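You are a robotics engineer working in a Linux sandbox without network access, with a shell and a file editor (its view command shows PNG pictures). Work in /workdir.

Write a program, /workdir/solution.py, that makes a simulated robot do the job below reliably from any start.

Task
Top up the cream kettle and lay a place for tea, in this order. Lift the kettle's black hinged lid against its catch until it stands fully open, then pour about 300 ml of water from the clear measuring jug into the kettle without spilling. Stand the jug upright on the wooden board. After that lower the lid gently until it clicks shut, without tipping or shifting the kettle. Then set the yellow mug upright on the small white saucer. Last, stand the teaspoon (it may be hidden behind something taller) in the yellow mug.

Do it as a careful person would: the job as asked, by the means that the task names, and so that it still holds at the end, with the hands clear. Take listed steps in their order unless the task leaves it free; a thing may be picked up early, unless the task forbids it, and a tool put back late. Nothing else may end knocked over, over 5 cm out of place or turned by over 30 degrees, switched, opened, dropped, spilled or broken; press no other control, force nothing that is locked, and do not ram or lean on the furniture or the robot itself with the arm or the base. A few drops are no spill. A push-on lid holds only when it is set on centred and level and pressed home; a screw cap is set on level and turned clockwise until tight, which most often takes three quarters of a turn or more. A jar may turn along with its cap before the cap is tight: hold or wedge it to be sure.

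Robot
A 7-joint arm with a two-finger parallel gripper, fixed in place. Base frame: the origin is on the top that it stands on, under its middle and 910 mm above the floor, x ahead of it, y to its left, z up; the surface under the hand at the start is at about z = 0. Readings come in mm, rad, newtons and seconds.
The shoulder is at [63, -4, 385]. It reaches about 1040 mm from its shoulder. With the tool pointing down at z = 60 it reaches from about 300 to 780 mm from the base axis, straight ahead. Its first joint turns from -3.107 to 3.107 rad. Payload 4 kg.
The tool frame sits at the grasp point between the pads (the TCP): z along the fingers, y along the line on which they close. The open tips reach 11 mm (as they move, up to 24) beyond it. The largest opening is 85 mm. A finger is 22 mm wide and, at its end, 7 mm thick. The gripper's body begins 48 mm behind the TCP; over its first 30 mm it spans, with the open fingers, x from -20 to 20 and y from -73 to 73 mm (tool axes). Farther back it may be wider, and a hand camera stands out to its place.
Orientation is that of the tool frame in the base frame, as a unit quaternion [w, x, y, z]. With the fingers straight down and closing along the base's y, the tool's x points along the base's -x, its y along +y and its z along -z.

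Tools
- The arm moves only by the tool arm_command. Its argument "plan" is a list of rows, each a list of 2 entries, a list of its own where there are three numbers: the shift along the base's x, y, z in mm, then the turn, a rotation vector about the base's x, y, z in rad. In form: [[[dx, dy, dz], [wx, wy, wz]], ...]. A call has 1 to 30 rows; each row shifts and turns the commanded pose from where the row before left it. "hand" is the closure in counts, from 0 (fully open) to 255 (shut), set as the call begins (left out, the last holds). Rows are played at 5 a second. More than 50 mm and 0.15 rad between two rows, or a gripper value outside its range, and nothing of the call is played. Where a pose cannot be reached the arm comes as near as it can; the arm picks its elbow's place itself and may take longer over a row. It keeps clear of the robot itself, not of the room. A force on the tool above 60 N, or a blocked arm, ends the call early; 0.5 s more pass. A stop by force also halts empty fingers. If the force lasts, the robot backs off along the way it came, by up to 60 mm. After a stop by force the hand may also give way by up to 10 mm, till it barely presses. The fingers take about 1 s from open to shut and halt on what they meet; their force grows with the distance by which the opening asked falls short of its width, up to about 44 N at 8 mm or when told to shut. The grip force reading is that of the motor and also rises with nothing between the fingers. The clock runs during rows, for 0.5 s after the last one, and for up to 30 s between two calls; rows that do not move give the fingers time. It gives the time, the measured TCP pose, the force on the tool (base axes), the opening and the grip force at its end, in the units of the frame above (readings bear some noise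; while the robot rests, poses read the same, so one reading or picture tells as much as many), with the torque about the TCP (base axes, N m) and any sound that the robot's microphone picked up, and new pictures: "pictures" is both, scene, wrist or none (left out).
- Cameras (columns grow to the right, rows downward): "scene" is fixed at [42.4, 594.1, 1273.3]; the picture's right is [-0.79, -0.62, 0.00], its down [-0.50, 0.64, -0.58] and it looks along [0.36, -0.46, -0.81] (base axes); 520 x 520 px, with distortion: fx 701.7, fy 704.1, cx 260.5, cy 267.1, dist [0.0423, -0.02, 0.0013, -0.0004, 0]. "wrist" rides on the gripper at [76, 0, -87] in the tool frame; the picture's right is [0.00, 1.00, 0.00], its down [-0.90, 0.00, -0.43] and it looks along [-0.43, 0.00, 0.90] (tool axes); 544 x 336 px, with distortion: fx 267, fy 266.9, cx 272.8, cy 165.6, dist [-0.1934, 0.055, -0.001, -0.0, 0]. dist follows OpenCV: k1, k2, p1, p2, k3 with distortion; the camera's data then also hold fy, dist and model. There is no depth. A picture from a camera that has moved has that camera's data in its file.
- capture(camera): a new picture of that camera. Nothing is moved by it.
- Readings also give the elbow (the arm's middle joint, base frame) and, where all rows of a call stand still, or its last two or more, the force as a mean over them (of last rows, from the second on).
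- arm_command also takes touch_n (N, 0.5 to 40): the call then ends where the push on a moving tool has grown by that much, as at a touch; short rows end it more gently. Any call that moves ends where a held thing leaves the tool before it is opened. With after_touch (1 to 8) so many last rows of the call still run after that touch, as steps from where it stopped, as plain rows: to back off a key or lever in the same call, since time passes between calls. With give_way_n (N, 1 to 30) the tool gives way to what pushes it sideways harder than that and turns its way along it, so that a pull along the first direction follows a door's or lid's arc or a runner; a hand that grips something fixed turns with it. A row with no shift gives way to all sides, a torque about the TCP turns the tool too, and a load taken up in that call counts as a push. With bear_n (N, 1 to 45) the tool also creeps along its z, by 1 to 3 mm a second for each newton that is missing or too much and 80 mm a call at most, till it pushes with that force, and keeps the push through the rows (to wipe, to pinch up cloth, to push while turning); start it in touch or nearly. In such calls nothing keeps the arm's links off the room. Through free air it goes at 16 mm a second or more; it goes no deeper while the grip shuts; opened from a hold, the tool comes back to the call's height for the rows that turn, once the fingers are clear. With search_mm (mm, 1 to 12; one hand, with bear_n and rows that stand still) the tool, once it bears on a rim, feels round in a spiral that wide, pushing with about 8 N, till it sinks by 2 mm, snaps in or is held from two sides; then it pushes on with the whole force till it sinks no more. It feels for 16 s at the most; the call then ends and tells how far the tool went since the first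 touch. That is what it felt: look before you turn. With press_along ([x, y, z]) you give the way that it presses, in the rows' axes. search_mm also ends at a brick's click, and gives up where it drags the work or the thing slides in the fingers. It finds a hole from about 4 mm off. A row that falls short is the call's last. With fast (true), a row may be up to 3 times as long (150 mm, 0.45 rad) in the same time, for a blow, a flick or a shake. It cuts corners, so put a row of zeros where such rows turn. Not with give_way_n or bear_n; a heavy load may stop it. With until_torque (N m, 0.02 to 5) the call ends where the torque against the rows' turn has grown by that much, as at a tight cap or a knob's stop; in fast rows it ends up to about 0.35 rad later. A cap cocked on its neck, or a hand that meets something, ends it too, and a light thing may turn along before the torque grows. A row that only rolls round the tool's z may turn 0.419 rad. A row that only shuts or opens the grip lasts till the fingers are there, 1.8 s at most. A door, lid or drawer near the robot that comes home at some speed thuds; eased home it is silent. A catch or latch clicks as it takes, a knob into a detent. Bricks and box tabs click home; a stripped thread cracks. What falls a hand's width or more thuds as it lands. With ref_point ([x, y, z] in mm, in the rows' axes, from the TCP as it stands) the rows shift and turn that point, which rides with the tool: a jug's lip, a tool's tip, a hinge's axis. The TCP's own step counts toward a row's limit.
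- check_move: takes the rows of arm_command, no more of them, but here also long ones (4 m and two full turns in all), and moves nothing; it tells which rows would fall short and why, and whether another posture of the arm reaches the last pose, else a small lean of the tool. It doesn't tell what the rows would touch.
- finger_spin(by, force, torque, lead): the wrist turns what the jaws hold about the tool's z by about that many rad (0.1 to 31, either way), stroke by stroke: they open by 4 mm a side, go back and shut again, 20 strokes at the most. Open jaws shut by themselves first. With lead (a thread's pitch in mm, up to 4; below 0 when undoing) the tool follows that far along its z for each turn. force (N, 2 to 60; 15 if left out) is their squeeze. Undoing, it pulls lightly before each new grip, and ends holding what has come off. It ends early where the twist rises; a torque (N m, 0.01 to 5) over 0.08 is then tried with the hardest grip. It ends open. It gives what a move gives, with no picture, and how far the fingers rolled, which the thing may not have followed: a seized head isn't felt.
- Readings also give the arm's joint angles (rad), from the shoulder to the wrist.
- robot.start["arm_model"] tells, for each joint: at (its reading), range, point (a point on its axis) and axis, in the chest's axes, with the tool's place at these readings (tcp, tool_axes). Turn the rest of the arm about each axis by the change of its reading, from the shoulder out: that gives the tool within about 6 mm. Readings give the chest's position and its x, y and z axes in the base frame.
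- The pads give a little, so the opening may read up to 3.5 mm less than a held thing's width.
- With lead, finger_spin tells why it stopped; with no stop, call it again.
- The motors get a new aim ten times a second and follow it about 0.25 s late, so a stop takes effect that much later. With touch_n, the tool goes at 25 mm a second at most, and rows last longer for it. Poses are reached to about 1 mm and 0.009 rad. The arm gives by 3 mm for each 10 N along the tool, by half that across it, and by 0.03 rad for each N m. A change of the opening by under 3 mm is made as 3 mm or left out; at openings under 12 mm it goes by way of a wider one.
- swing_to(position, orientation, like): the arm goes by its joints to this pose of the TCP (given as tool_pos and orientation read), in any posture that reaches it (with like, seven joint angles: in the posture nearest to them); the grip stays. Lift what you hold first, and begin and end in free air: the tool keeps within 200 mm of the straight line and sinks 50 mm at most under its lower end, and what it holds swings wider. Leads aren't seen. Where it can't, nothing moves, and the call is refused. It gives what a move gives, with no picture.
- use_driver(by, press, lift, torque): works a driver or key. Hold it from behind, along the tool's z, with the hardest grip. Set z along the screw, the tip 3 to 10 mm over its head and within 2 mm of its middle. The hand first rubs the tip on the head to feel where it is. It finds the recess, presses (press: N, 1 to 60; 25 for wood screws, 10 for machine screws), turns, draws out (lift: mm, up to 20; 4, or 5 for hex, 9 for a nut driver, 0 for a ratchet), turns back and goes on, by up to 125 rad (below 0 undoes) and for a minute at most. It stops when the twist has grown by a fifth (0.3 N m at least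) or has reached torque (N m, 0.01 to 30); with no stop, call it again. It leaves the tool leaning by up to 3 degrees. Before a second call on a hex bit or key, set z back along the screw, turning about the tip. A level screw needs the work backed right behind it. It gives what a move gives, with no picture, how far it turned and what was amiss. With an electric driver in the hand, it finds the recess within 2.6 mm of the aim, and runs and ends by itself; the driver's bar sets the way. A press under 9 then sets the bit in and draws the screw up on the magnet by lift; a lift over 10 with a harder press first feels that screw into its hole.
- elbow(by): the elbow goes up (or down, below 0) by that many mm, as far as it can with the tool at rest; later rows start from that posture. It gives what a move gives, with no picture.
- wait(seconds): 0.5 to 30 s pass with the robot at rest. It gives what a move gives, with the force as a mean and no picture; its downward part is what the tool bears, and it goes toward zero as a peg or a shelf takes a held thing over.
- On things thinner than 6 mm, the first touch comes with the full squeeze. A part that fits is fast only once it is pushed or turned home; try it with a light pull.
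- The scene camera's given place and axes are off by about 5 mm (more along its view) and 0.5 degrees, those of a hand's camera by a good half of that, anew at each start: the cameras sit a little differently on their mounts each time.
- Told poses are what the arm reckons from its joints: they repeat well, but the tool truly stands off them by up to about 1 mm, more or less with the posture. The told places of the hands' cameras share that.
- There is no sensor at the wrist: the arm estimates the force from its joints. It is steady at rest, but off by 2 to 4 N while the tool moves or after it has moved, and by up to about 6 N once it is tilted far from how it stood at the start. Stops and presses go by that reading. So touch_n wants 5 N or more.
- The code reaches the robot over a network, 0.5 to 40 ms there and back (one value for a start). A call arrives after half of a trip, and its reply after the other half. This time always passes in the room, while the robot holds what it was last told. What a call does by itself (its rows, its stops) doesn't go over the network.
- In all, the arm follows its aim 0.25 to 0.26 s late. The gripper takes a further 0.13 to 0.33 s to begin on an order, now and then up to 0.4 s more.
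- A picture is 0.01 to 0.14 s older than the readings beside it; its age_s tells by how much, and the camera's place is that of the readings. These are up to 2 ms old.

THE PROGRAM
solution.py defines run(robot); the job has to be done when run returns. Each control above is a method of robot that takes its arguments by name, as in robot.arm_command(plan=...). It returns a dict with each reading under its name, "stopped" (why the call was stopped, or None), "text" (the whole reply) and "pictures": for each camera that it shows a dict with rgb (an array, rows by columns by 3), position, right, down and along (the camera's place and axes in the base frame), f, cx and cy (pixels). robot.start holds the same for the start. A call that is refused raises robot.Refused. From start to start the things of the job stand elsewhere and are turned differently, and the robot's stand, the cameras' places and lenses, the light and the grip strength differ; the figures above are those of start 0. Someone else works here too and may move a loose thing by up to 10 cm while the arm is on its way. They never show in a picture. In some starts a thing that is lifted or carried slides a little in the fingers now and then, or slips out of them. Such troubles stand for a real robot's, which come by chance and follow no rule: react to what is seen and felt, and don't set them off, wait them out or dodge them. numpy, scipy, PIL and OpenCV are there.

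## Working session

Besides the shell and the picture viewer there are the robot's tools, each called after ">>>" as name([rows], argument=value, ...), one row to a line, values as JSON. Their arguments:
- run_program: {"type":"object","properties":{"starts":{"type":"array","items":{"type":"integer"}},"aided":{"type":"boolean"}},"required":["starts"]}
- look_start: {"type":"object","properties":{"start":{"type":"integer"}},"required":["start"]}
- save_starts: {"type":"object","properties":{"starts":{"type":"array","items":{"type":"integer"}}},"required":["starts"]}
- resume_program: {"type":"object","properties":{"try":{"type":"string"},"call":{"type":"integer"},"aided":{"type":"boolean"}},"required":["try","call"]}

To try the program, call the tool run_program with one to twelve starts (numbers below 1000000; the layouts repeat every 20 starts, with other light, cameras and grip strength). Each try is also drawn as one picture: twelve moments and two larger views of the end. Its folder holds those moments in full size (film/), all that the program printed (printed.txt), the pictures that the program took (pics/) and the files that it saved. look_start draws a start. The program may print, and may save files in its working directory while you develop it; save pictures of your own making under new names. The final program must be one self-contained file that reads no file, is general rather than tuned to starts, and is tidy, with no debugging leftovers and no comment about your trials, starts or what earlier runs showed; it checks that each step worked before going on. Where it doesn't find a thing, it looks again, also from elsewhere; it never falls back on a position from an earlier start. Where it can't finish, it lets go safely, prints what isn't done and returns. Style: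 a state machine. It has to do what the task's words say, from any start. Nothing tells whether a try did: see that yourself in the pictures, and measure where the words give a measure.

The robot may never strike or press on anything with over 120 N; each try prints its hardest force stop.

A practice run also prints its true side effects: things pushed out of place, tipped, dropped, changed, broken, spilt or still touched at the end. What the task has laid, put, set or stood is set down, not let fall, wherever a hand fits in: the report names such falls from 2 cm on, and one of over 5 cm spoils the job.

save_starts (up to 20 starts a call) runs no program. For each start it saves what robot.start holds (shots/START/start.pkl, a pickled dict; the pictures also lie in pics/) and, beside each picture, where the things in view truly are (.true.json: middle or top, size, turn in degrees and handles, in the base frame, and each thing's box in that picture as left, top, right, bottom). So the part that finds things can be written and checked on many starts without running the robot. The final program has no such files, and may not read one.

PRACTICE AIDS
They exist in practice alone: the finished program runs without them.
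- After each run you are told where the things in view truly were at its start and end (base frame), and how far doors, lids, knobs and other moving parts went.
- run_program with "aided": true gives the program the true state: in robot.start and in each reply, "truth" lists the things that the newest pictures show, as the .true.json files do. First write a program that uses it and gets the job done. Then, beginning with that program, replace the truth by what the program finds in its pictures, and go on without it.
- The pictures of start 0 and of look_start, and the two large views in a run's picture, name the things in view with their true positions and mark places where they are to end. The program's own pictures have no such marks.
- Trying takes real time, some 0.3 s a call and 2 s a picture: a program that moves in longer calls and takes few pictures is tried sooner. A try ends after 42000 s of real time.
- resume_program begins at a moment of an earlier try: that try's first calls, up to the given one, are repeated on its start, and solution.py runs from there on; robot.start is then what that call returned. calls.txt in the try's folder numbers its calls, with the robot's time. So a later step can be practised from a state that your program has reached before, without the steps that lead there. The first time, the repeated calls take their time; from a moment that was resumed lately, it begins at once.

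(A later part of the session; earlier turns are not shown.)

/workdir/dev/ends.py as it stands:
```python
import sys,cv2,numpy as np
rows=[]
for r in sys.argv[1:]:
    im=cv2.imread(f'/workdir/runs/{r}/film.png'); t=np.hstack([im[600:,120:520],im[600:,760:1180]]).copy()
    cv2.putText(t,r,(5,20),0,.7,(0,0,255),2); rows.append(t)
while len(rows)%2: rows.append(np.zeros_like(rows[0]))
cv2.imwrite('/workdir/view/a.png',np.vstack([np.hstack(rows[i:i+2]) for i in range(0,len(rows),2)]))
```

>>> run_program(starts=[129,117,135,110,100,101,103,105,107,94,119,96])

```text
start 129: the program ran to its end; ended at 451 s after 211 calls; force stops 0; side effects: none; picture: runs/036_start129/film.png
truly, at the start (base frame, mm): kettle lid middle [659.0, 23.0, 199.0], turned to -0.0 degrees (shut 0.0, open 82.0); measuring jug middle [404.0, 154.0, 73.0], turned -151.0 degrees; kettle middle [660.0, 51.0, 98.0], turned 90.0 degrees; board top [420.0, -64.0, 14.0], turned 179.0 degrees; mug middle [672.0, -148.0, 48.0], turned 123.0 degrees; saucer top [842.0, -187.0, 6.0], turned 98.0 degrees; teaspoon middle [753.0, 296.0, 7.0], turned 141.0 degrees
truly, at the end (base frame, mm): kettle lid middle [660.0, 24.0, 199.0], turned to -0.0 degrees (shut 0.0, open 82.0); measuring jug middle [403.0, -62.0, 87.0], turned 164.0 degrees; kettle middle [661.0, 52.0, 98.0], turned 89.0 degrees; mug middle [842.0, -171.0, 54.0], turned 90.0 degrees; saucer top [842.0, -187.0, 6.0], turned 98.0 degrees; teaspoon middle [853.0, -181.0, 73.0], turned -136.0 degrees; mug yellow top [842.0, -189.0, 13.0], turned 90.0 degrees; saucer middle [842.0, -187.0, 10.0], turned 98.0 degrees; cereal bowl middle [850.0, -360.0, 34.0], turned 0.0 degrees; kettle base middle [912.0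, 20.0, 12.0], turned 0.0 degrees; kettle switch middle [757.0, 75.0, 22.0], turned to 0.0 degrees (shut 0.0, open 14.0); ramekin middle [665.0, -430.0, 23.0], turned 0.0 degrees; dish rack middle [1200.0, -260.0, 63.0], turned 0.0 degrees
truly, parts that move: kettle lid turns from 0 (shut) to 82 (open) degrees: -0 at the start, -0 to 82 on the way, -0 at the end; tap lever turns from 0 (shut) to 40 (open) degrees: 0 at the start, 0 to 0 on the way, 0 at the end; tap temperature dial turns from 0 (shut) to 60 (open) degrees: 0 at the start, 0 to 0 on the way, 0 at the end; kettle switch turns from 0 (shut) to 14 (open) degrees: -0 at the start, -0 to -0 on the way, 0 at the end; tap spout turns from 0 (shut) to -55 (open) degrees: 0 at the start, 0 to 0 on the way, 0 at the end
Poured about 306 ml, by the water level in the jug

start 117: the program ran to its end; ended at 497 s after 234 calls; force stops 0; side effects: none; picture: runs/036_start117/film.png
truly, at the start (base frame, mm): kettle lid middle [715.0, 46.0, 199.0], turned to -0.0 degrees (shut 0.0, open 82.0); measuring jug middle [483.0, 149.0, 73.0], turned -64.0 degrees; kettle middle [719.0, 18.0, 98.0], turned -81.0 degrees; board top [480.0, -130.0, 14.0], turned 0.0 degrees; mug middle [700.0, -225.0, 48.0], turned -169.0 degrees; saucer top [900.0, -230.0, 6.0], turned 0.0 degrees; teaspoon middle [708.0, 219.0, 7.0], turned 133.0 degrees
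truly, at the end (base frame, mm): kettle lid middle [715.0, 45.0, 199.0], turned to -0.0 degrees (shut 0.0, open 82.0); measuring jug middle [538.0, -99.0, 87.0], turned 63.0 degrees; kettle middle [719.0, 17.0, 98.0], turned -80.0 degrees; board top [480.0, -130.0, 14.0], turned 0.0 degrees; mug middle [884.0, -225.0, 54.0], turned 170.0 degrees; saucer top [900.0, -230.0, 6.0], turned 0.0 degrees; teaspoon middle [918.0, -226.0, 74.0], turned -174.0 degrees; mug yellow top [902.0, -228.0, 13.0], turned 170.0 degrees; saucer middle [900.0, -230.0, 10.0], turned 0.0 degrees; cereal bowl middle [900.0, -410.0, 34.0], turned 0.0 degrees; kettle base middle [962.0, -30.0, 12.0], turned 0.0 degrees; kettle switch middle [628.0, -22.0, 22.0], turned to 0.0 degrees (shut 0.0, open 14.0); ramekin middle [715.0, -480.0, 23.0], turned 0.0 degrees; dish rack middle [1250.0, -310.0, 63.0], turned 0.0 degrees; kettle base cord middle [1006.0, 146.0, 6.0]; wooden board middle [480.0, -130.0, 7.0], turned 0.0 degrees
truly, parts that move: kettle lid turns from 0 (shut) to 82 (open) degrees: -0 at the start, -0 to 82 on the way, -0 at the end; kettle switch turns from 0 (shut) to 14 (open) degrees: -0 at the start, -0 to -0 on the way, 0 at the end; tap spout turns from 0 (shut) to -55 (open) degrees: 0 at the start, 0 to 0 on the way, 0 at the end
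Poured about 303 ml, by the water level in the jug

start 135: the program ran to its end; ended at 478 s after 242 calls; force stops 0; side effects: none; picture: runs/036_start135/film.png
truly, at the start (base frame, mm): kettle lid middle [622.0, 73.0, 199.0], turned to -0.0 degrees (shut 0.0, open 82.0); measuring jug middle [274.0, 117.0, 73.0], turned -153.0 degrees; kettle middle [621.0, 45.0, 98.0], turned -90.0 degrees; board top [380.0, -80.0, 14.0], turned 0.0 degrees; mug middle [627.0, -205.0, 48.0], turned -38.0 degrees; saucer top [800.0, -180.0, 6.0], turned 0.0 degrees; teaspoon middle [579.0, 291.0, 7.0], turned 99.0 degrees; dish soap cap middle [193.0, -224.0, 183.0], turned -110.0 degrees; dish soap bottle middle [193.0, -224.0, 95.0], turned -110.0 degrees; tap spout middle [-48.0, -312.0, 310.0], turned to 0.0 degrees (shut 0.0, open -55.0); tap lever middle [9.0, -215.0, 154.0], turned to 0.0 degrees (shut 0.0, open 40.0); dish brush middle [368.0, -397.0, -22.0], turned 32.0 degrees; lettuce scrap middle [355.0, -437.0, 3.0], turned -24.0 degrees
truly, at the end (base frame, mm): kettle lid middle [622.0, 73.0, 199.0], turned to -0.0 degrees (shut 0.0, open 82.0); measuring jug middle [396.0, -74.0, 87.0], turned 31.0 degrees; kettle middle [621.0, 45.0, 98.0], turned -90.0 degrees; mug middle [804.0, -196.0, 54.0], turned -91.0 degrees; saucer top [800.0, -180.0, 6.0], turned 0.0 degrees; teaspoon middle [820.0, -174.0, 74.0], turned -165.0 degrees; mug yellow top [804.0, -178.0, 13.0], turned -91.0 degrees; saucer middle [800.0, -180.0, 10.0], turned 0.0 degrees; cereal bowl middle [800.0, -360.0, 34.0], turned 0.0 degrees; kettle base middle [862.0, 20.0, 12.0], turned 0.0 degrees; ramekin middle [615.0, -430.0, 23.0], turned 0.0 degrees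; kettle switch middle [525.0, 21.0, 22.0], turned to 0.0 degrees (shut 0.0, open 14.0); dish rack middle [1150.0, -260.0, 63.0], turned 0.0 degrees
truly, parts that move: kettle lid turns from 0 (shut) to 82 (open) degrees: -0 at the start, -0 to 82 on the way, -0 at the end; tap spout turns from 0 (shut) to -55 (open) degrees: 0 at the start, 0 to 0 on the way, 0 at the end; tap lever turns from 0 (shut) to 40 (open) degrees: 0 at the start, 0 to 0 on the way, 0 at the end; kettle switch turns from 0 (shut) to 14 (open) degrees: -0 at the start, -0 to -0 on the way, 0 at the end; tap temperature dial turns from 0 (shut) to 60 (open) degrees: 0 at the start, 0 to 0 on the way, 0 at the end
take_jug: it is out of the arm's reach
take_jug: it is out of the arm's reach
Poured about 309 ml, by the water level in the jug

start 110: the program ran to its end; ended at 490 s after 226 calls; force stops 0; side effects: none; picture: runs/036_start110/film.png
truly, at the start (base frame, mm): kettle lid middle [627.0, -67.0, 199.0], turned to -0.0 degrees (shut 0.0, open 82.0); measuring jug middle [399.0, 170.0, 73.0], turned 40.0 degrees; kettle middle [628.0, -39.0, 98.0], turned 90.0 degrees; board top [380.0, -80.0, 14.0], turned 0.0 degrees; mug middle [631.0, -230.0, 48.0], turned -145.0 degrees; saucer top [805.0, -163.0, 6.0], turned 88.0 degrees; teaspoon middle [659.0, 193.0, 7.0], turned -19.0 degrees; dish soap cap middle [193.0, -224.0, 183.0], turned -110.0 degrees
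truly, at the end (base frame, mm): kettle lid middle [627.0, -66.0, 199.0], turned to -0.0 degrees (shut 0.0, open 82.0); measuring jug middle [396.0, -78.0, 87.0], turned -3.0 degrees; kettle middle [628.0, -38.0, 98.0], turned 88.0 degrees; mug middle [791.0, -169.0, 54.0], turned -162.0 degrees; saucer top [805.0, -163.0, 6.0], turned 88.0 degrees; teaspoon middle [823.0, -156.0, 74.0], turned -159.0 degrees; mug yellow top [808.0, -163.0, 13.0], turned -162.0 degrees; saucer middle [805.0, -163.0, 10.0], turned 88.0 degrees; kettle switch middle [725.0, -17.0, 22.0], turned to 0.0 degrees (shut 0.0, open 14.0); cereal bowl middle [800.0, -360.0, 34.0], turned 0.0 degrees; kettle base middle [862.0, 20.0, 12.0], turned 0.0 degrees; ramekin middle [615.0, -430.0, 23.0], turned 0.0 degrees; dish rack middle [1150.0, -260.0, 63.0], turned 0.0 degrees; kettle base cord middle [906.0, 196.0, 6.0]
truly, parts that move: kettle lid turns from 0 (shut) to 82 (open) degrees: -0 at the start, -0 to 82 on the way, -0 at the end; kettle switch turns from 0 (shut) to 14 (open) degrees: -0 at the start, -0 to -0 on the way, 0 at the end; tap lever turns from 0 (shut) to 40 (open) degrees: 0 at the start, 0 to 0 on the way, 0 at the end; tap temperature dial turns from 0 (shut) to 60 (open) degrees: 0 at the start, 0 to 0 on the way, 0 at the end
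Poured about 314 ml, by the water level in the jug

start 100: the program ran to its end; ended at 494 s after 233 calls; force stops 0; side effects: none; picture: runs/036_start100/film.png
truly, at the start (base frame, mm): kettle lid middle [609.0, -27.0, 199.0], turned to -0.0 degrees (shut 0.0, open 82.0); measuring jug middle [374.0, 135.0, 73.0], turned 56.0 degrees; kettle middle [610.0, 1.0, 98.0], turned 90.0 degrees; board top [380.0, -130.0, 14.0], turned 0.0 degrees; mug middle [602.0, -219.0, 48.0], turned 145.0 degrees; saucer top [827.0, -240.0, 6.0], turned -84.0 degrees; teaspoon middle [579.0, 261.0, 7.0], turned -135.0 degrees; dish soap cap middle [193.0, -274.0, 183.0], turned -110.0 degrees; dish soap bottle middle [193.0, -274.0, 95.0], turned -110.0 degrees
truly, at the end (base frame, mm): kettle lid middle [610.0, -26.0, 199.0], turned to -0.0 degrees (shut 0.0, open 82.0); measuring jug middle [397.0, -131.0, 87.0], turned 0.0 degrees; kettle middle [610.0, 2.0, 98.0], turned 90.0 degrees; mug middle [837.0, -224.0, 54.0], turned 58.0 degrees; teaspoon middle [844.0, -237.0, 74.0], turned -168.0 degrees; mug yellow top [827.0, -240.0, 13.0], turned 58.0 degrees; saucer middle [827.0, -240.0, 10.0], turned -84.0 degrees; cereal bowl middle [800.0, -410.0, 34.0], turned 0.0 degrees; kettle base middle [862.0, -30.0, 12.0], turned 0.0 degrees; kettle switch middle [707.0, 26.0, 22.0], turned to 0.0 degrees (shut 0.0, open 14.0); ramekin middle [615.0, -480.0, 23.0], turned 0.0 degrees; dish rack middle [1150.0, -310.0, 63.0], turned 0.0 degrees; kettle base cord middle [906.0, 146.0, 6.0]
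truly, parts that move: kettle lid turns from 0 (shut) to 82 (open) degrees: -0 at the start, -0 to 82 on the way, -0 at the end; kettle switch turns from 0 (shut) to 14 (open) degrees: -0 at the start, -0 to -0 on the way, 0 at the end; tap lever turns from 0 (shut) to 40 (open) degrees: 0 at the start, 0 to 0 on the way, 0 at the end; tap temperature dial turns from 0 (shut) to 60 (open) degrees: 0 at the start, 0 to 0 on the way, 0 at the end
Poured about 299 ml, by the water level in the jug

start 101: the simulator could not run this start; take another

start 103: the program ran to its end; ended at 517 s after 244 calls; force stops 0; side effects: none; picture: runs/036_start103/film.png
truly, at the start (base frame, mm): kettle lid middle [630.0, -30.0, 199.0], turned to -0.0 degrees (shut 0.0, open 82.0); measuring jug middle [444.0, 75.0, 73.0], turned -97.0 degrees; kettle middle [630.0, -58.0, 98.0], turned -89.0 degrees; board top [380.0, -130.0, 14.0], turned 0.0 degrees; mug middle [639.0, -371.0, 48.0], turned -169.0 degrees; saucer top [800.0, -230.0, 6.0], turned 0.0 degrees; teaspoon middle [583.0, 218.0, 7.0], turned 12.0 degrees; mug yellow top [657.0, -368.0, 7.0], turned -169.0 degrees
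truly, at the end (base frame, mm): kettle lid middle [631.0, -31.0, 199.0], turned to -0.0 degrees (shut 0.0, open 82.0); measuring jug middle [396.0, -126.0, 87.0], turned 17.0 degrees; kettle middle [630.0, -59.0, 98.0], turned -89.0 degrees; mug middle [789.0, -237.0, 54.0], turned -159.0 degrees; saucer top [800.0, -230.0, 6.0], turned 0.0 degrees; teaspoon middle [822.0, -228.0, 75.0], turned -177.0 degrees; mug yellow top [806.0, -230.0, 13.0], turned -159.0 degrees; saucer middle [800.0, -230.0, 10.0], turned 0.0 degrees; cereal bowl middle [800.0, -410.0, 34.0], turned 0.0 degrees; kettle base middle [862.0, -30.0, 12.0], turned 0.0 degrees; kettle switch middle [534.0, -84.0, 22.0], turned to 0.0 degrees (shut 0.0, open 14.0); ramekin middle [615.0, -480.0, 23.0], turned 0.0 degrees; dish rack middle [1150.0, -310.0, 63.0], turned 0.0 degrees
truly, parts that move: kettle lid turns from 0 (shut) to 82 (open) degrees: -0 at the start, -0 to 82 on the way, -0 at the end; kettle switch turns from 0 (shut) to 14 (open) degrees: -0 at the start, -0 to -0 on the way, 0 at the end; tap lever turns from 0 (shut) to 40 (open) degrees: 0 at the start, 0 to 0 on the way, 0 at the end; tap temperature dial turns from 0 (shut) to 60 (open) degrees: 0 at the start, 0 to 0 on the way, 0 at the end
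Poured about 271 ml, by the water level in the jug
take_spoon: the fingers missed their grip on the spoon

start 105: the program ran to its end; ended at 445 s after 212 calls; force stops 0; side effects: none; picture: runs/036_start105/film.png
truly, at the start (base frame, mm): kettle lid middle [709.0, 23.0, 199.0], turned to -0.0 degrees (shut 0.0, open 82.0); measuring jug middle [380.0, 128.0, 73.0], turned -28.0 degrees; kettle middle [710.0, 51.0, 98.0], turned 90.0 degrees; board top [480.0, -80.0, 14.0], turned 0.0 degrees; mug middle [723.0, -203.0, 48.0], turned -119.0 degrees; saucer top [900.0, -180.0, 6.0], turned 0.0 degrees; teaspoon middle [671.0, 316.0, 7.0], turned -45.0 degrees; dish soap cap middle [293.0, -224.0, 183.0], turned -110.0 degrees; dish soap bottle middle [293.0, -224.0, 95.0], turned -110.0 degrees
truly, at the end (base frame, mm): kettle lid middle [709.0, 23.0, 199.0], turned to -0.0 degrees (shut 0.0, open 82.0); measuring jug middle [463.0, -82.0, 87.0], turned -179.0 degrees; kettle middle [710.0, 51.0, 98.0], turned 90.0 degrees; mug middle [889.0, -196.0, 54.0], turned -122.0 degrees; saucer top [900.0, -180.0, 6.0], turned 0.0 degrees; teaspoon middle [922.0, -168.0, 80.0], turned -151.0 degrees; mug yellow top [899.0, -181.0, 13.0], turned -122.0 degrees; saucer middle [900.0, -180.0, 10.0], turned 0.0 degrees; cereal bowl middle [900.0, -360.0, 34.0], turned 0.0 degrees; kettle base middle [962.0, 20.0, 12.0], turned 0.0 degrees; kettle switch middle [807.0, 75.0, 22.0], turned to 0.0 degrees (shut 0.0, open 14.0); ramekin middle [715.0, -430.0, 23.0], turned 0.0 degrees; dish rack middle [1250.0, -260.0, 63.0], turned 0.0 degrees
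truly, parts that move: kettle lid turns from 0 (shut) to 82 (open) degrees: -0 at the start, -0 to 82 on the way, -0 at the end; tap spout turns from 0 (shut) to -55 (open) degrees: 0 at the start, 0 to 0 on the way, 0 at the end; tap lever turns from 0 (shut) to 40 (open) degrees: 0 at the start, 0 to 0 on the way, 0 at the end; tap temperature dial turns from 0 (shut) to 60 (open) degrees: 0 at the start, 0 to 0 on the way, 0 at the end; kettle switch turns from 0 (shut) to 14 (open) degrees: -0 at the start, -0 to -0 on the way, 0 at the end
Poured about 318 ml, by the water level in the jug

start 107: the program ran to its end; ended at 529 s after 247 calls; force stops 0; side effects: none; picture: runs/036_start107/film.png
truly, at the start (base frame, mm): kettle lid middle [609.0, 23.0, 199.0], turned to -0.0 degrees (shut 0.0, open 82.0); measuring jug middle [335.0, 167.0, 73.0], turned 58.0 degrees; kettle middle [610.0, 51.0, 98.0], turned 90.0 degrees; board top [380.0, -80.0, 14.0], turned 0.0 degrees; mug middle [630.0, -245.0, 48.0], turned 96.0 degrees; saucer top [800.0, -180.0, 6.0], turned 0.0 degrees; teaspoon middle [696.0, 253.0, 7.0], turned 124.0 degrees; dish soap cap middle [193.0, -224.0, 183.0], turned -110.0 degrees
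truly, at the end (base frame, mm): kettle lid middle [610.0, 24.0, 199.0], turned to -0.0 degrees (shut 0.0, open 82.0); measuring jug middle [396.0, -75.0, 87.0], turned 19.0 degrees; kettle middle [611.0, 52.0, 98.0], turned 90.0 degrees; mug middle [789.0, -168.0, 54.0], turned 134.0 degrees; saucer top [800.0, -180.0, 6.0], turned 0.0 degrees; teaspoon middle [816.0, -174.0, 74.0], turned -154.0 degrees; mug yellow top [801.0, -180.0, 13.0], turned 134.0 degrees; saucer middle [800.0, -180.0, 10.0], turned 0.0 degrees; cereal bowl middle [800.0, -360.0, 34.0], turned 0.0 degrees; kettle base middle [862.0, 20.0, 12.0], turned 0.0 degrees; kettle switch middle [707.0, 75.0, 22.0], turned to 0.0 degrees (shut 0.0, open 14.0); ramekin middle [615.0, -430.0, 23.0], turned 0.0 degrees; dish rack middle [1150.0, -260.0, 63.0], turned 0.0 degrees; kettle base cord middle [906.0, 196.0, 6.0]
truly, parts that move: kettle lid turns from 0 (shut) to 82 (open) degrees: -0 at the start, -0 to 82 on the way, -0 at the end; kettle switch turns from 0 (shut) to 14 (open) degrees: -0 at the start, -0 to -0 on the way, 0 at the end; tap lever turns from 0 (shut) to 40 (open) degrees: 0 at the start, 0 to 0 on the way, 0 at the end; tap temperature dial turns from 0 (shut) to 60 (open) degrees: 0 at the start, 0 to 0 on the way, 0 at the end
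Poured about 304 ml, by the water level in the jug
take_spoon: the spoon is gone from under the fingers

start 94: the program ran to its end; ended at 513 s after 243 calls; force stops 0; side effects: none; picture: runs/036_start94/film.png
truly, at the start (base frame, mm): kettle lid middle [694.0, 60.0, 199.0], turned to -0.0 degrees (shut 0.0, open 82.0); measuring jug middle [415.0, 228.0, 73.0], turned 4.0 degrees; kettle middle [700.0, 32.0, 98.0], turned -77.0 degrees; board top [374.0, -53.0, 14.0], turned 178.0 degrees; mug middle [674.0, -264.0, 48.0], turned 96.0 degrees; saucer top [850.0, -180.0, 6.0], turned 0.0 degrees; teaspoon middle [650.0, 323.0, 7.0], turned -164.0 degrees; mug yellow top [676.0, -282.0, 7.0], turned 96.0 degrees; dish soap cap middle [243.0, -224.0, 183.0], turned -110.0 degrees; tap spout middle [2.0, -312.0, 310.0], turned to 0.0 degrees (shut 0.0, open -55.0); dish soap bottle middle [243.0, -224.0, 95.0], turned -110.0 degrees; tap lever middle [59.0, -215.0, 154.0], turned to 0.0 degrees (shut 0.0, open 40.0)
truly, at the end (base frame, mm): kettle lid middle [695.0, 59.0, 199.0], turned to -0.0 degrees (shut 0.0, open 82.0); measuring jug middle [390.0, -45.0, 87.0], turned 29.0 degrees; kettle middle [701.0, 32.0, 98.0], turned -77.0 degrees; mug middle [846.0, -159.0, 54.0], turned 108.0 degrees; saucer top [850.0, -180.0, 6.0], turned 0.0 degrees; teaspoon middle [871.0, -165.0, 78.0], turned -165.0 degrees; mug yellow top [851.0, -176.0, 13.0], turned 108.0 degrees; saucer middle [850.0, -180.0, 10.0], turned 0.0 degrees; cereal bowl middle [850.0, -360.0, 34.0], turned 0.0 degrees; kettle base middle [912.0, 20.0, 12.0], turned 0.0 degrees; ramekin middle [665.0, -430.0, 23.0], turned 0.0 degrees; dish rack middle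 [1200.0, -260.0, 63.0], turned 0.0 degrees; kettle base cord middle [956.0, 196.0, 6.0]
truly, parts that move: kettle lid turns from 0 (shut) to 82 (open) degrees: -0 at the start, -0 to 82 on the way, -0 at the end; tap spout turns from 0 (shut) to -55 (open) degrees: 0 at the start, 0 to 0 on the way, 0 at the end; tap lever turns from 0 (shut) to 40 (open) degrees: 0 at the start, 0 to 0 on the way, 0 at the end; kettle switch turns from 0 (shut) to 14 (open) degrees: -0 at the start, -0 to -0 on the way, 0 at the end; tap temperature dial turns from 0 (shut) to 60 (open) degrees: 0 at the start, 0 to 0 on the way, 0 at the end
Poured about 312 ml, by the water level in the jug
take_spoon: the arm was stopped: stopped in row 4: the held thing left the tool; the commanded pose is now the measured one

start 119: the program ran to its end; ended at 442 s after 225 calls; force stops 0; side effects: none; picture: runs/036_start119/film.png
truly, at the start (base frame, mm): kettle lid middle [594.0, -20.0, 199.0], turned to -0.0 degrees (shut 0.0, open 82.0); measuring jug middle [380.0, 176.0, 73.0], turned 21.0 degrees; kettle middle [593.0, -48.0, 98.0], turned -92.0 degrees; board top [395.0, -79.0, 14.0], turned -90.0 degrees; mug middle [657.0, -278.0, 48.0], turned -117.0 degrees; saucer top [900.0, -188.0, 6.0], turned 179.0 degrees; teaspoon middle [664.0, 235.0, 7.0], turned 13.0 degrees
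truly, at the end (base frame, mm): kettle lid middle [595.0, -21.0, 199.0], turned to -0.0 degrees (shut 0.0, open 82.0); measuring jug middle [395.0, -23.0, 87.0], turned 31.0 degrees; kettle middle [593.0, -49.0, 98.0], turned -93.0 degrees; mug middle [886.0, -198.0, 54.0], turned -152.0 degrees; saucer top [900.0, -188.0, 6.0], turned 179.0 degrees; teaspoon middle [928.0, -185.0, 80.0], turned -169.0 degrees; mug yellow top [901.0, -189.0, 13.0], turned -152.0 degrees; saucer middle [900.0, -188.0, 10.0], turned 179.0 degrees; cereal bowl middle [850.0, -360.0, 34.0], turned 0.0 degrees; kettle base middle [912.0, 20.0, 12.0], turned 0.0 degrees; ramekin middle [665.0, -430.0, 23.0], turned 0.0 degrees; dish rack middle [1200.0, -260.0, 63.0], turned 0.0 degrees
truly, parts that move: kettle lid turns from 0 (shut) to 82 (open) degrees: -0 at the start, -0 to 82 on the way, -0 at the end; kettle switch turns from 0 (shut) to 14 (open) degrees: -0 at the start, -0 to -0 on the way, 0 at the end; tap lever turns from 0 (shut) to 40 (open) degrees: 0 at the start, 0 to 0 on the way, 0 at the end; tap temperature dial turns from 0 (shut) to 60 (open) degrees: 0 at the start, 0 to 0 on the way, 0 at the end
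Poured about 285 ml, by the water level in the jug
take_mug: the arm was stopped: stopped in row 4: the held thing left the tool; the commanded pose is now the measured one

start 96: the program ran to its end; ended at 515 s after 247 calls; force stops 0; side effects: none; picture: runs/036_start96/film.png
truly, at the start (base frame, mm): kettle lid middle [684.0, 48.0, 199.0], turned to -0.0 degrees (shut 0.0, open 82.0); measuring jug middle [480.0, 217.0, 73.0], turned -49.0 degrees; kettle middle [682.0, 76.0, 98.0], turned 95.0 degrees; board top [430.0, -16.0, 14.0], turned 172.0 degrees; mug middle [744.0, -173.0, 48.0], turned 76.0 degrees; saucer top [900.0, -180.0, 6.0], turned 0.0 degrees; teaspoon middle [728.0, 323.0, 7.0], turned 30.0 degrees; dish soap cap middle [293.0, -224.0, 183.0], turned -110.0 degrees
truly, at the end (base frame, mm): kettle lid middle [684.0, 49.0, 199.0], turned to -0.0 degrees (shut 0.0, open 82.0); measuring jug middle [411.0, -4.0, 87.0], turned 167.0 degrees; kettle middle [682.0, 77.0, 98.0], turned 94.0 degrees; mug middle [903.0, -162.0, 54.0], turned 63.0 degrees; saucer top [900.0, -180.0, 6.0], turned 0.0 degrees; teaspoon middle [918.0, -169.0, 79.0], turned -164.0 degrees; mug yellow top [895.0, -178.0, 13.0], turned 63.0 degrees; saucer middle [900.0, -180.0, 10.0], turned 0.0 degrees; cereal bowl middle [900.0, -360.0, 34.0], turned 0.0 degrees; kettle base middle [962.0, 20.0, 12.0], turned 0.0 degrees; kettle switch middle [777.0, 108.0, 22.0], turned to 0.0 degrees (shut 0.0, open 14.0); ramekin middle [715.0, -430.0, 23.0], turned 0.0 degrees; dish rack middle [1250.0, -260.0, 63.0], turned 0.0 degrees; kettle base cord middle [1006.0, 196.0, 6.0]
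truly, parts that move: kettle lid turns from 0 (shut) to 82 (open) degrees: -0 at the start, -0 to 82 on the way, -0 at the end; tap spout turns from 0 (shut) to -55 (open) degrees: 0 at the start, 0 to 0 on the way, 0 at the end; tap lever turns from 0 (shut) to 40 (open) degrees: 0 at the start, 0 to 0 on the way, 0 at the end; tap temperature dial turns from 0 (shut) to 60 (open) degrees: 0 at the start, 0 to 0 on the way, 0 at the end; kettle switch turns from 0 (shut) to 14 (open) degrees: -0 at the start, -0 to -0 on the way, 0 at the end
take_jug: the jug is no longer where it was
Poured about 324 ml, by the water level in the jug
```

```bash
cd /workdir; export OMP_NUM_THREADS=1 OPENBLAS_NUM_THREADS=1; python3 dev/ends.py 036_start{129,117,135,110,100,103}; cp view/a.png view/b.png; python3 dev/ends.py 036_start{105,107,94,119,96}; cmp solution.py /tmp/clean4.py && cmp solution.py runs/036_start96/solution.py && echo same
```

```text
same
```

View /workdir/view/b.png

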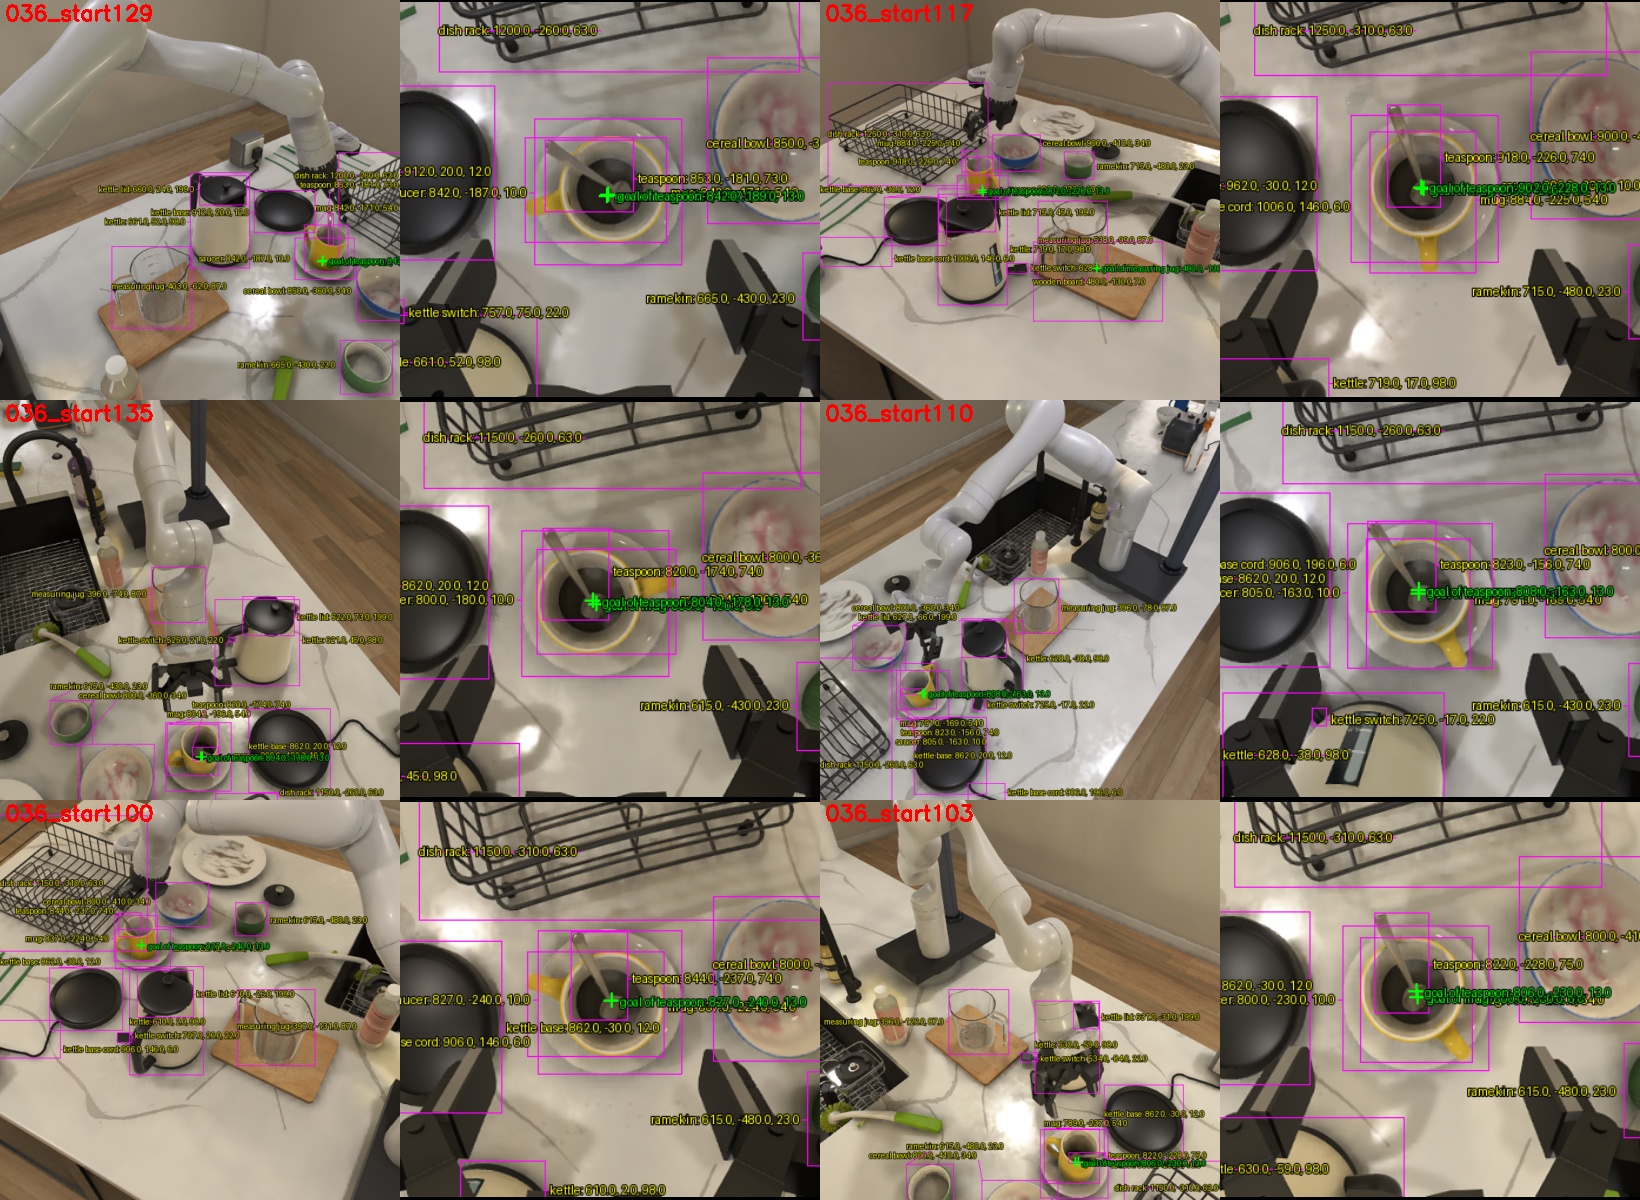

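View /workdir/view/a.png

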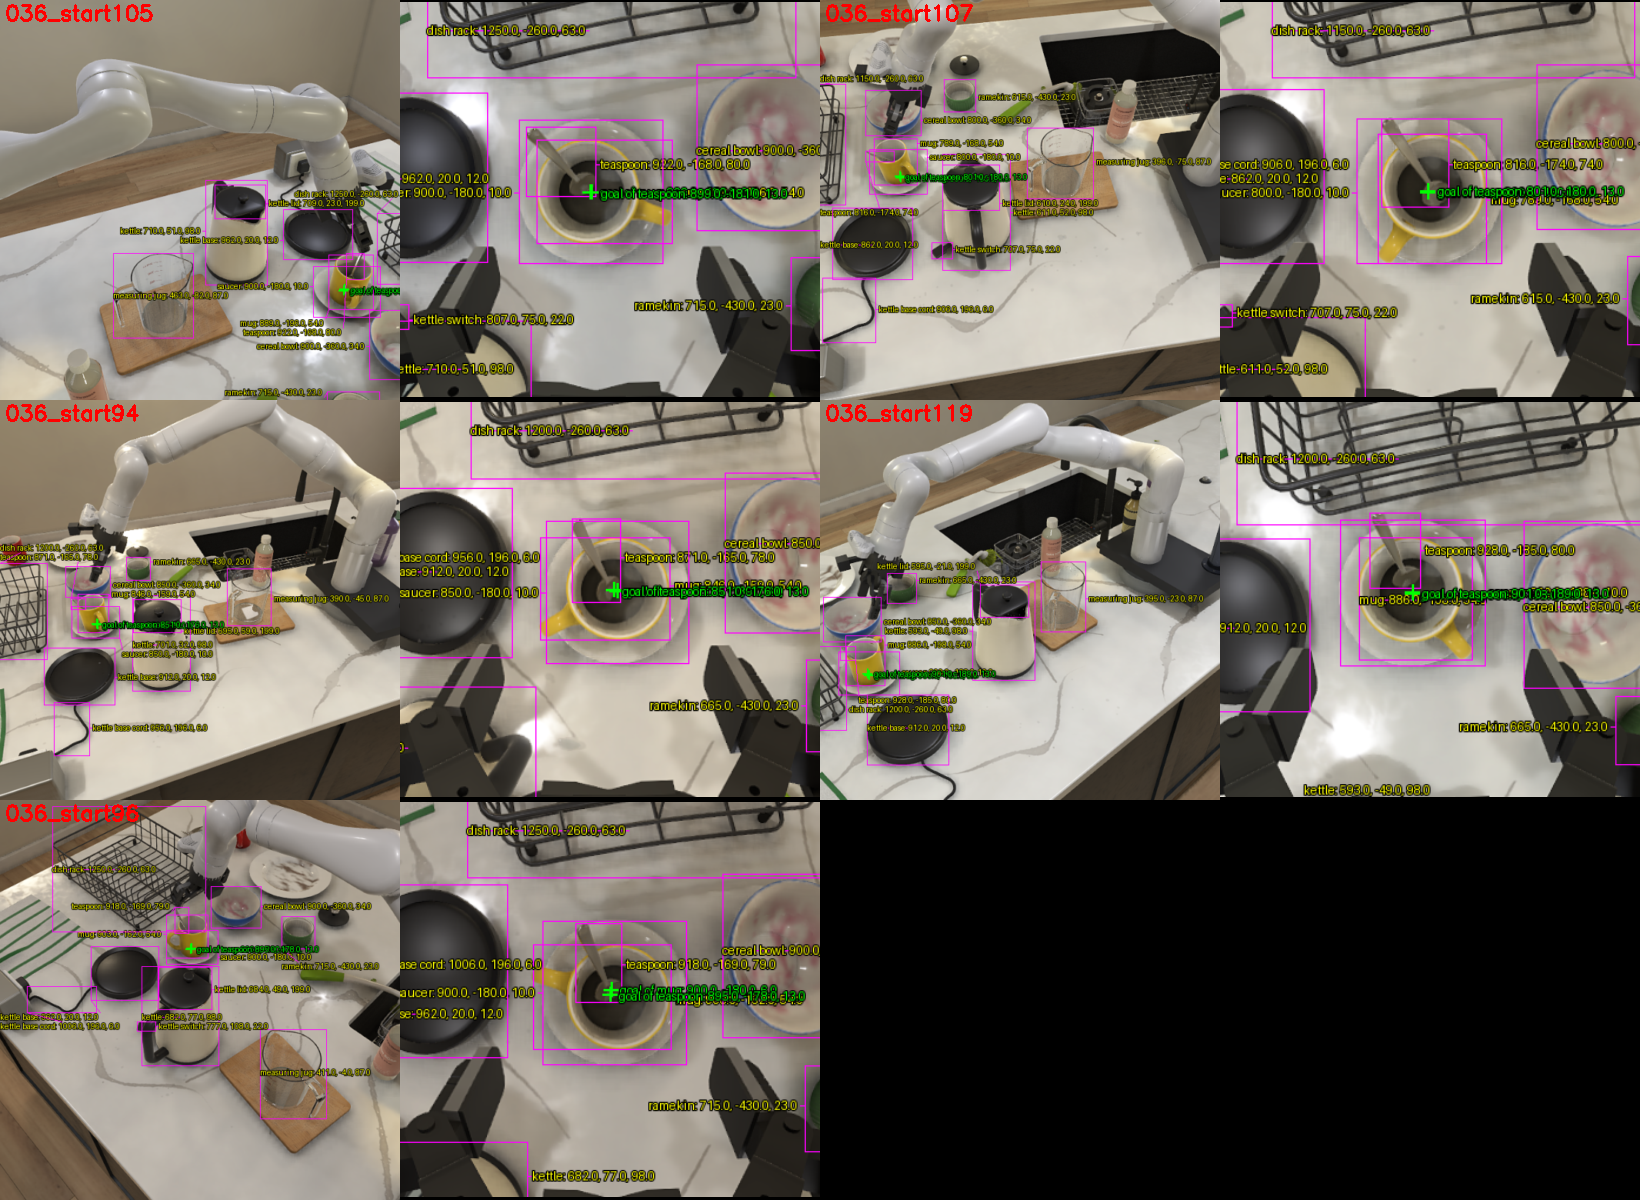

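```bash
cd /workdir; cat src/*.py | cmp - solution.py && cmp solution.py runs/036_start129/solution.py && echo "tested file"; grep -nE "\bopen\(|pickle|truth|/workdir|/tmp|sleep|TODO|debug|trial|start [0-9]" solution.py; grep -n "print(" solution.py; grep -n "^import\|^from\|^def run" solution.py
```

```text
tested file
1305:                print(f"{state.__name__}: {trouble}")
1379:        print(f"Poured about {self.water_at_first - self.water:.0f} ml, by the water level in the jug")
1665:            print(f"The {self.held} could not be put back: {trouble}")
1671:        print("Not done:", ", ".join(STEPS[self.done:]))
8:import contextlib
9:import copy
10:import itertools
11:from collections import Counter
12:from collections.abc import Callable
13:from dataclasses import dataclass
15:import cv2
16:import numpy as np
17:from scipy import ndimage
18:from scipy.spatial.transform import Rotation
1674:def run(robot):
```

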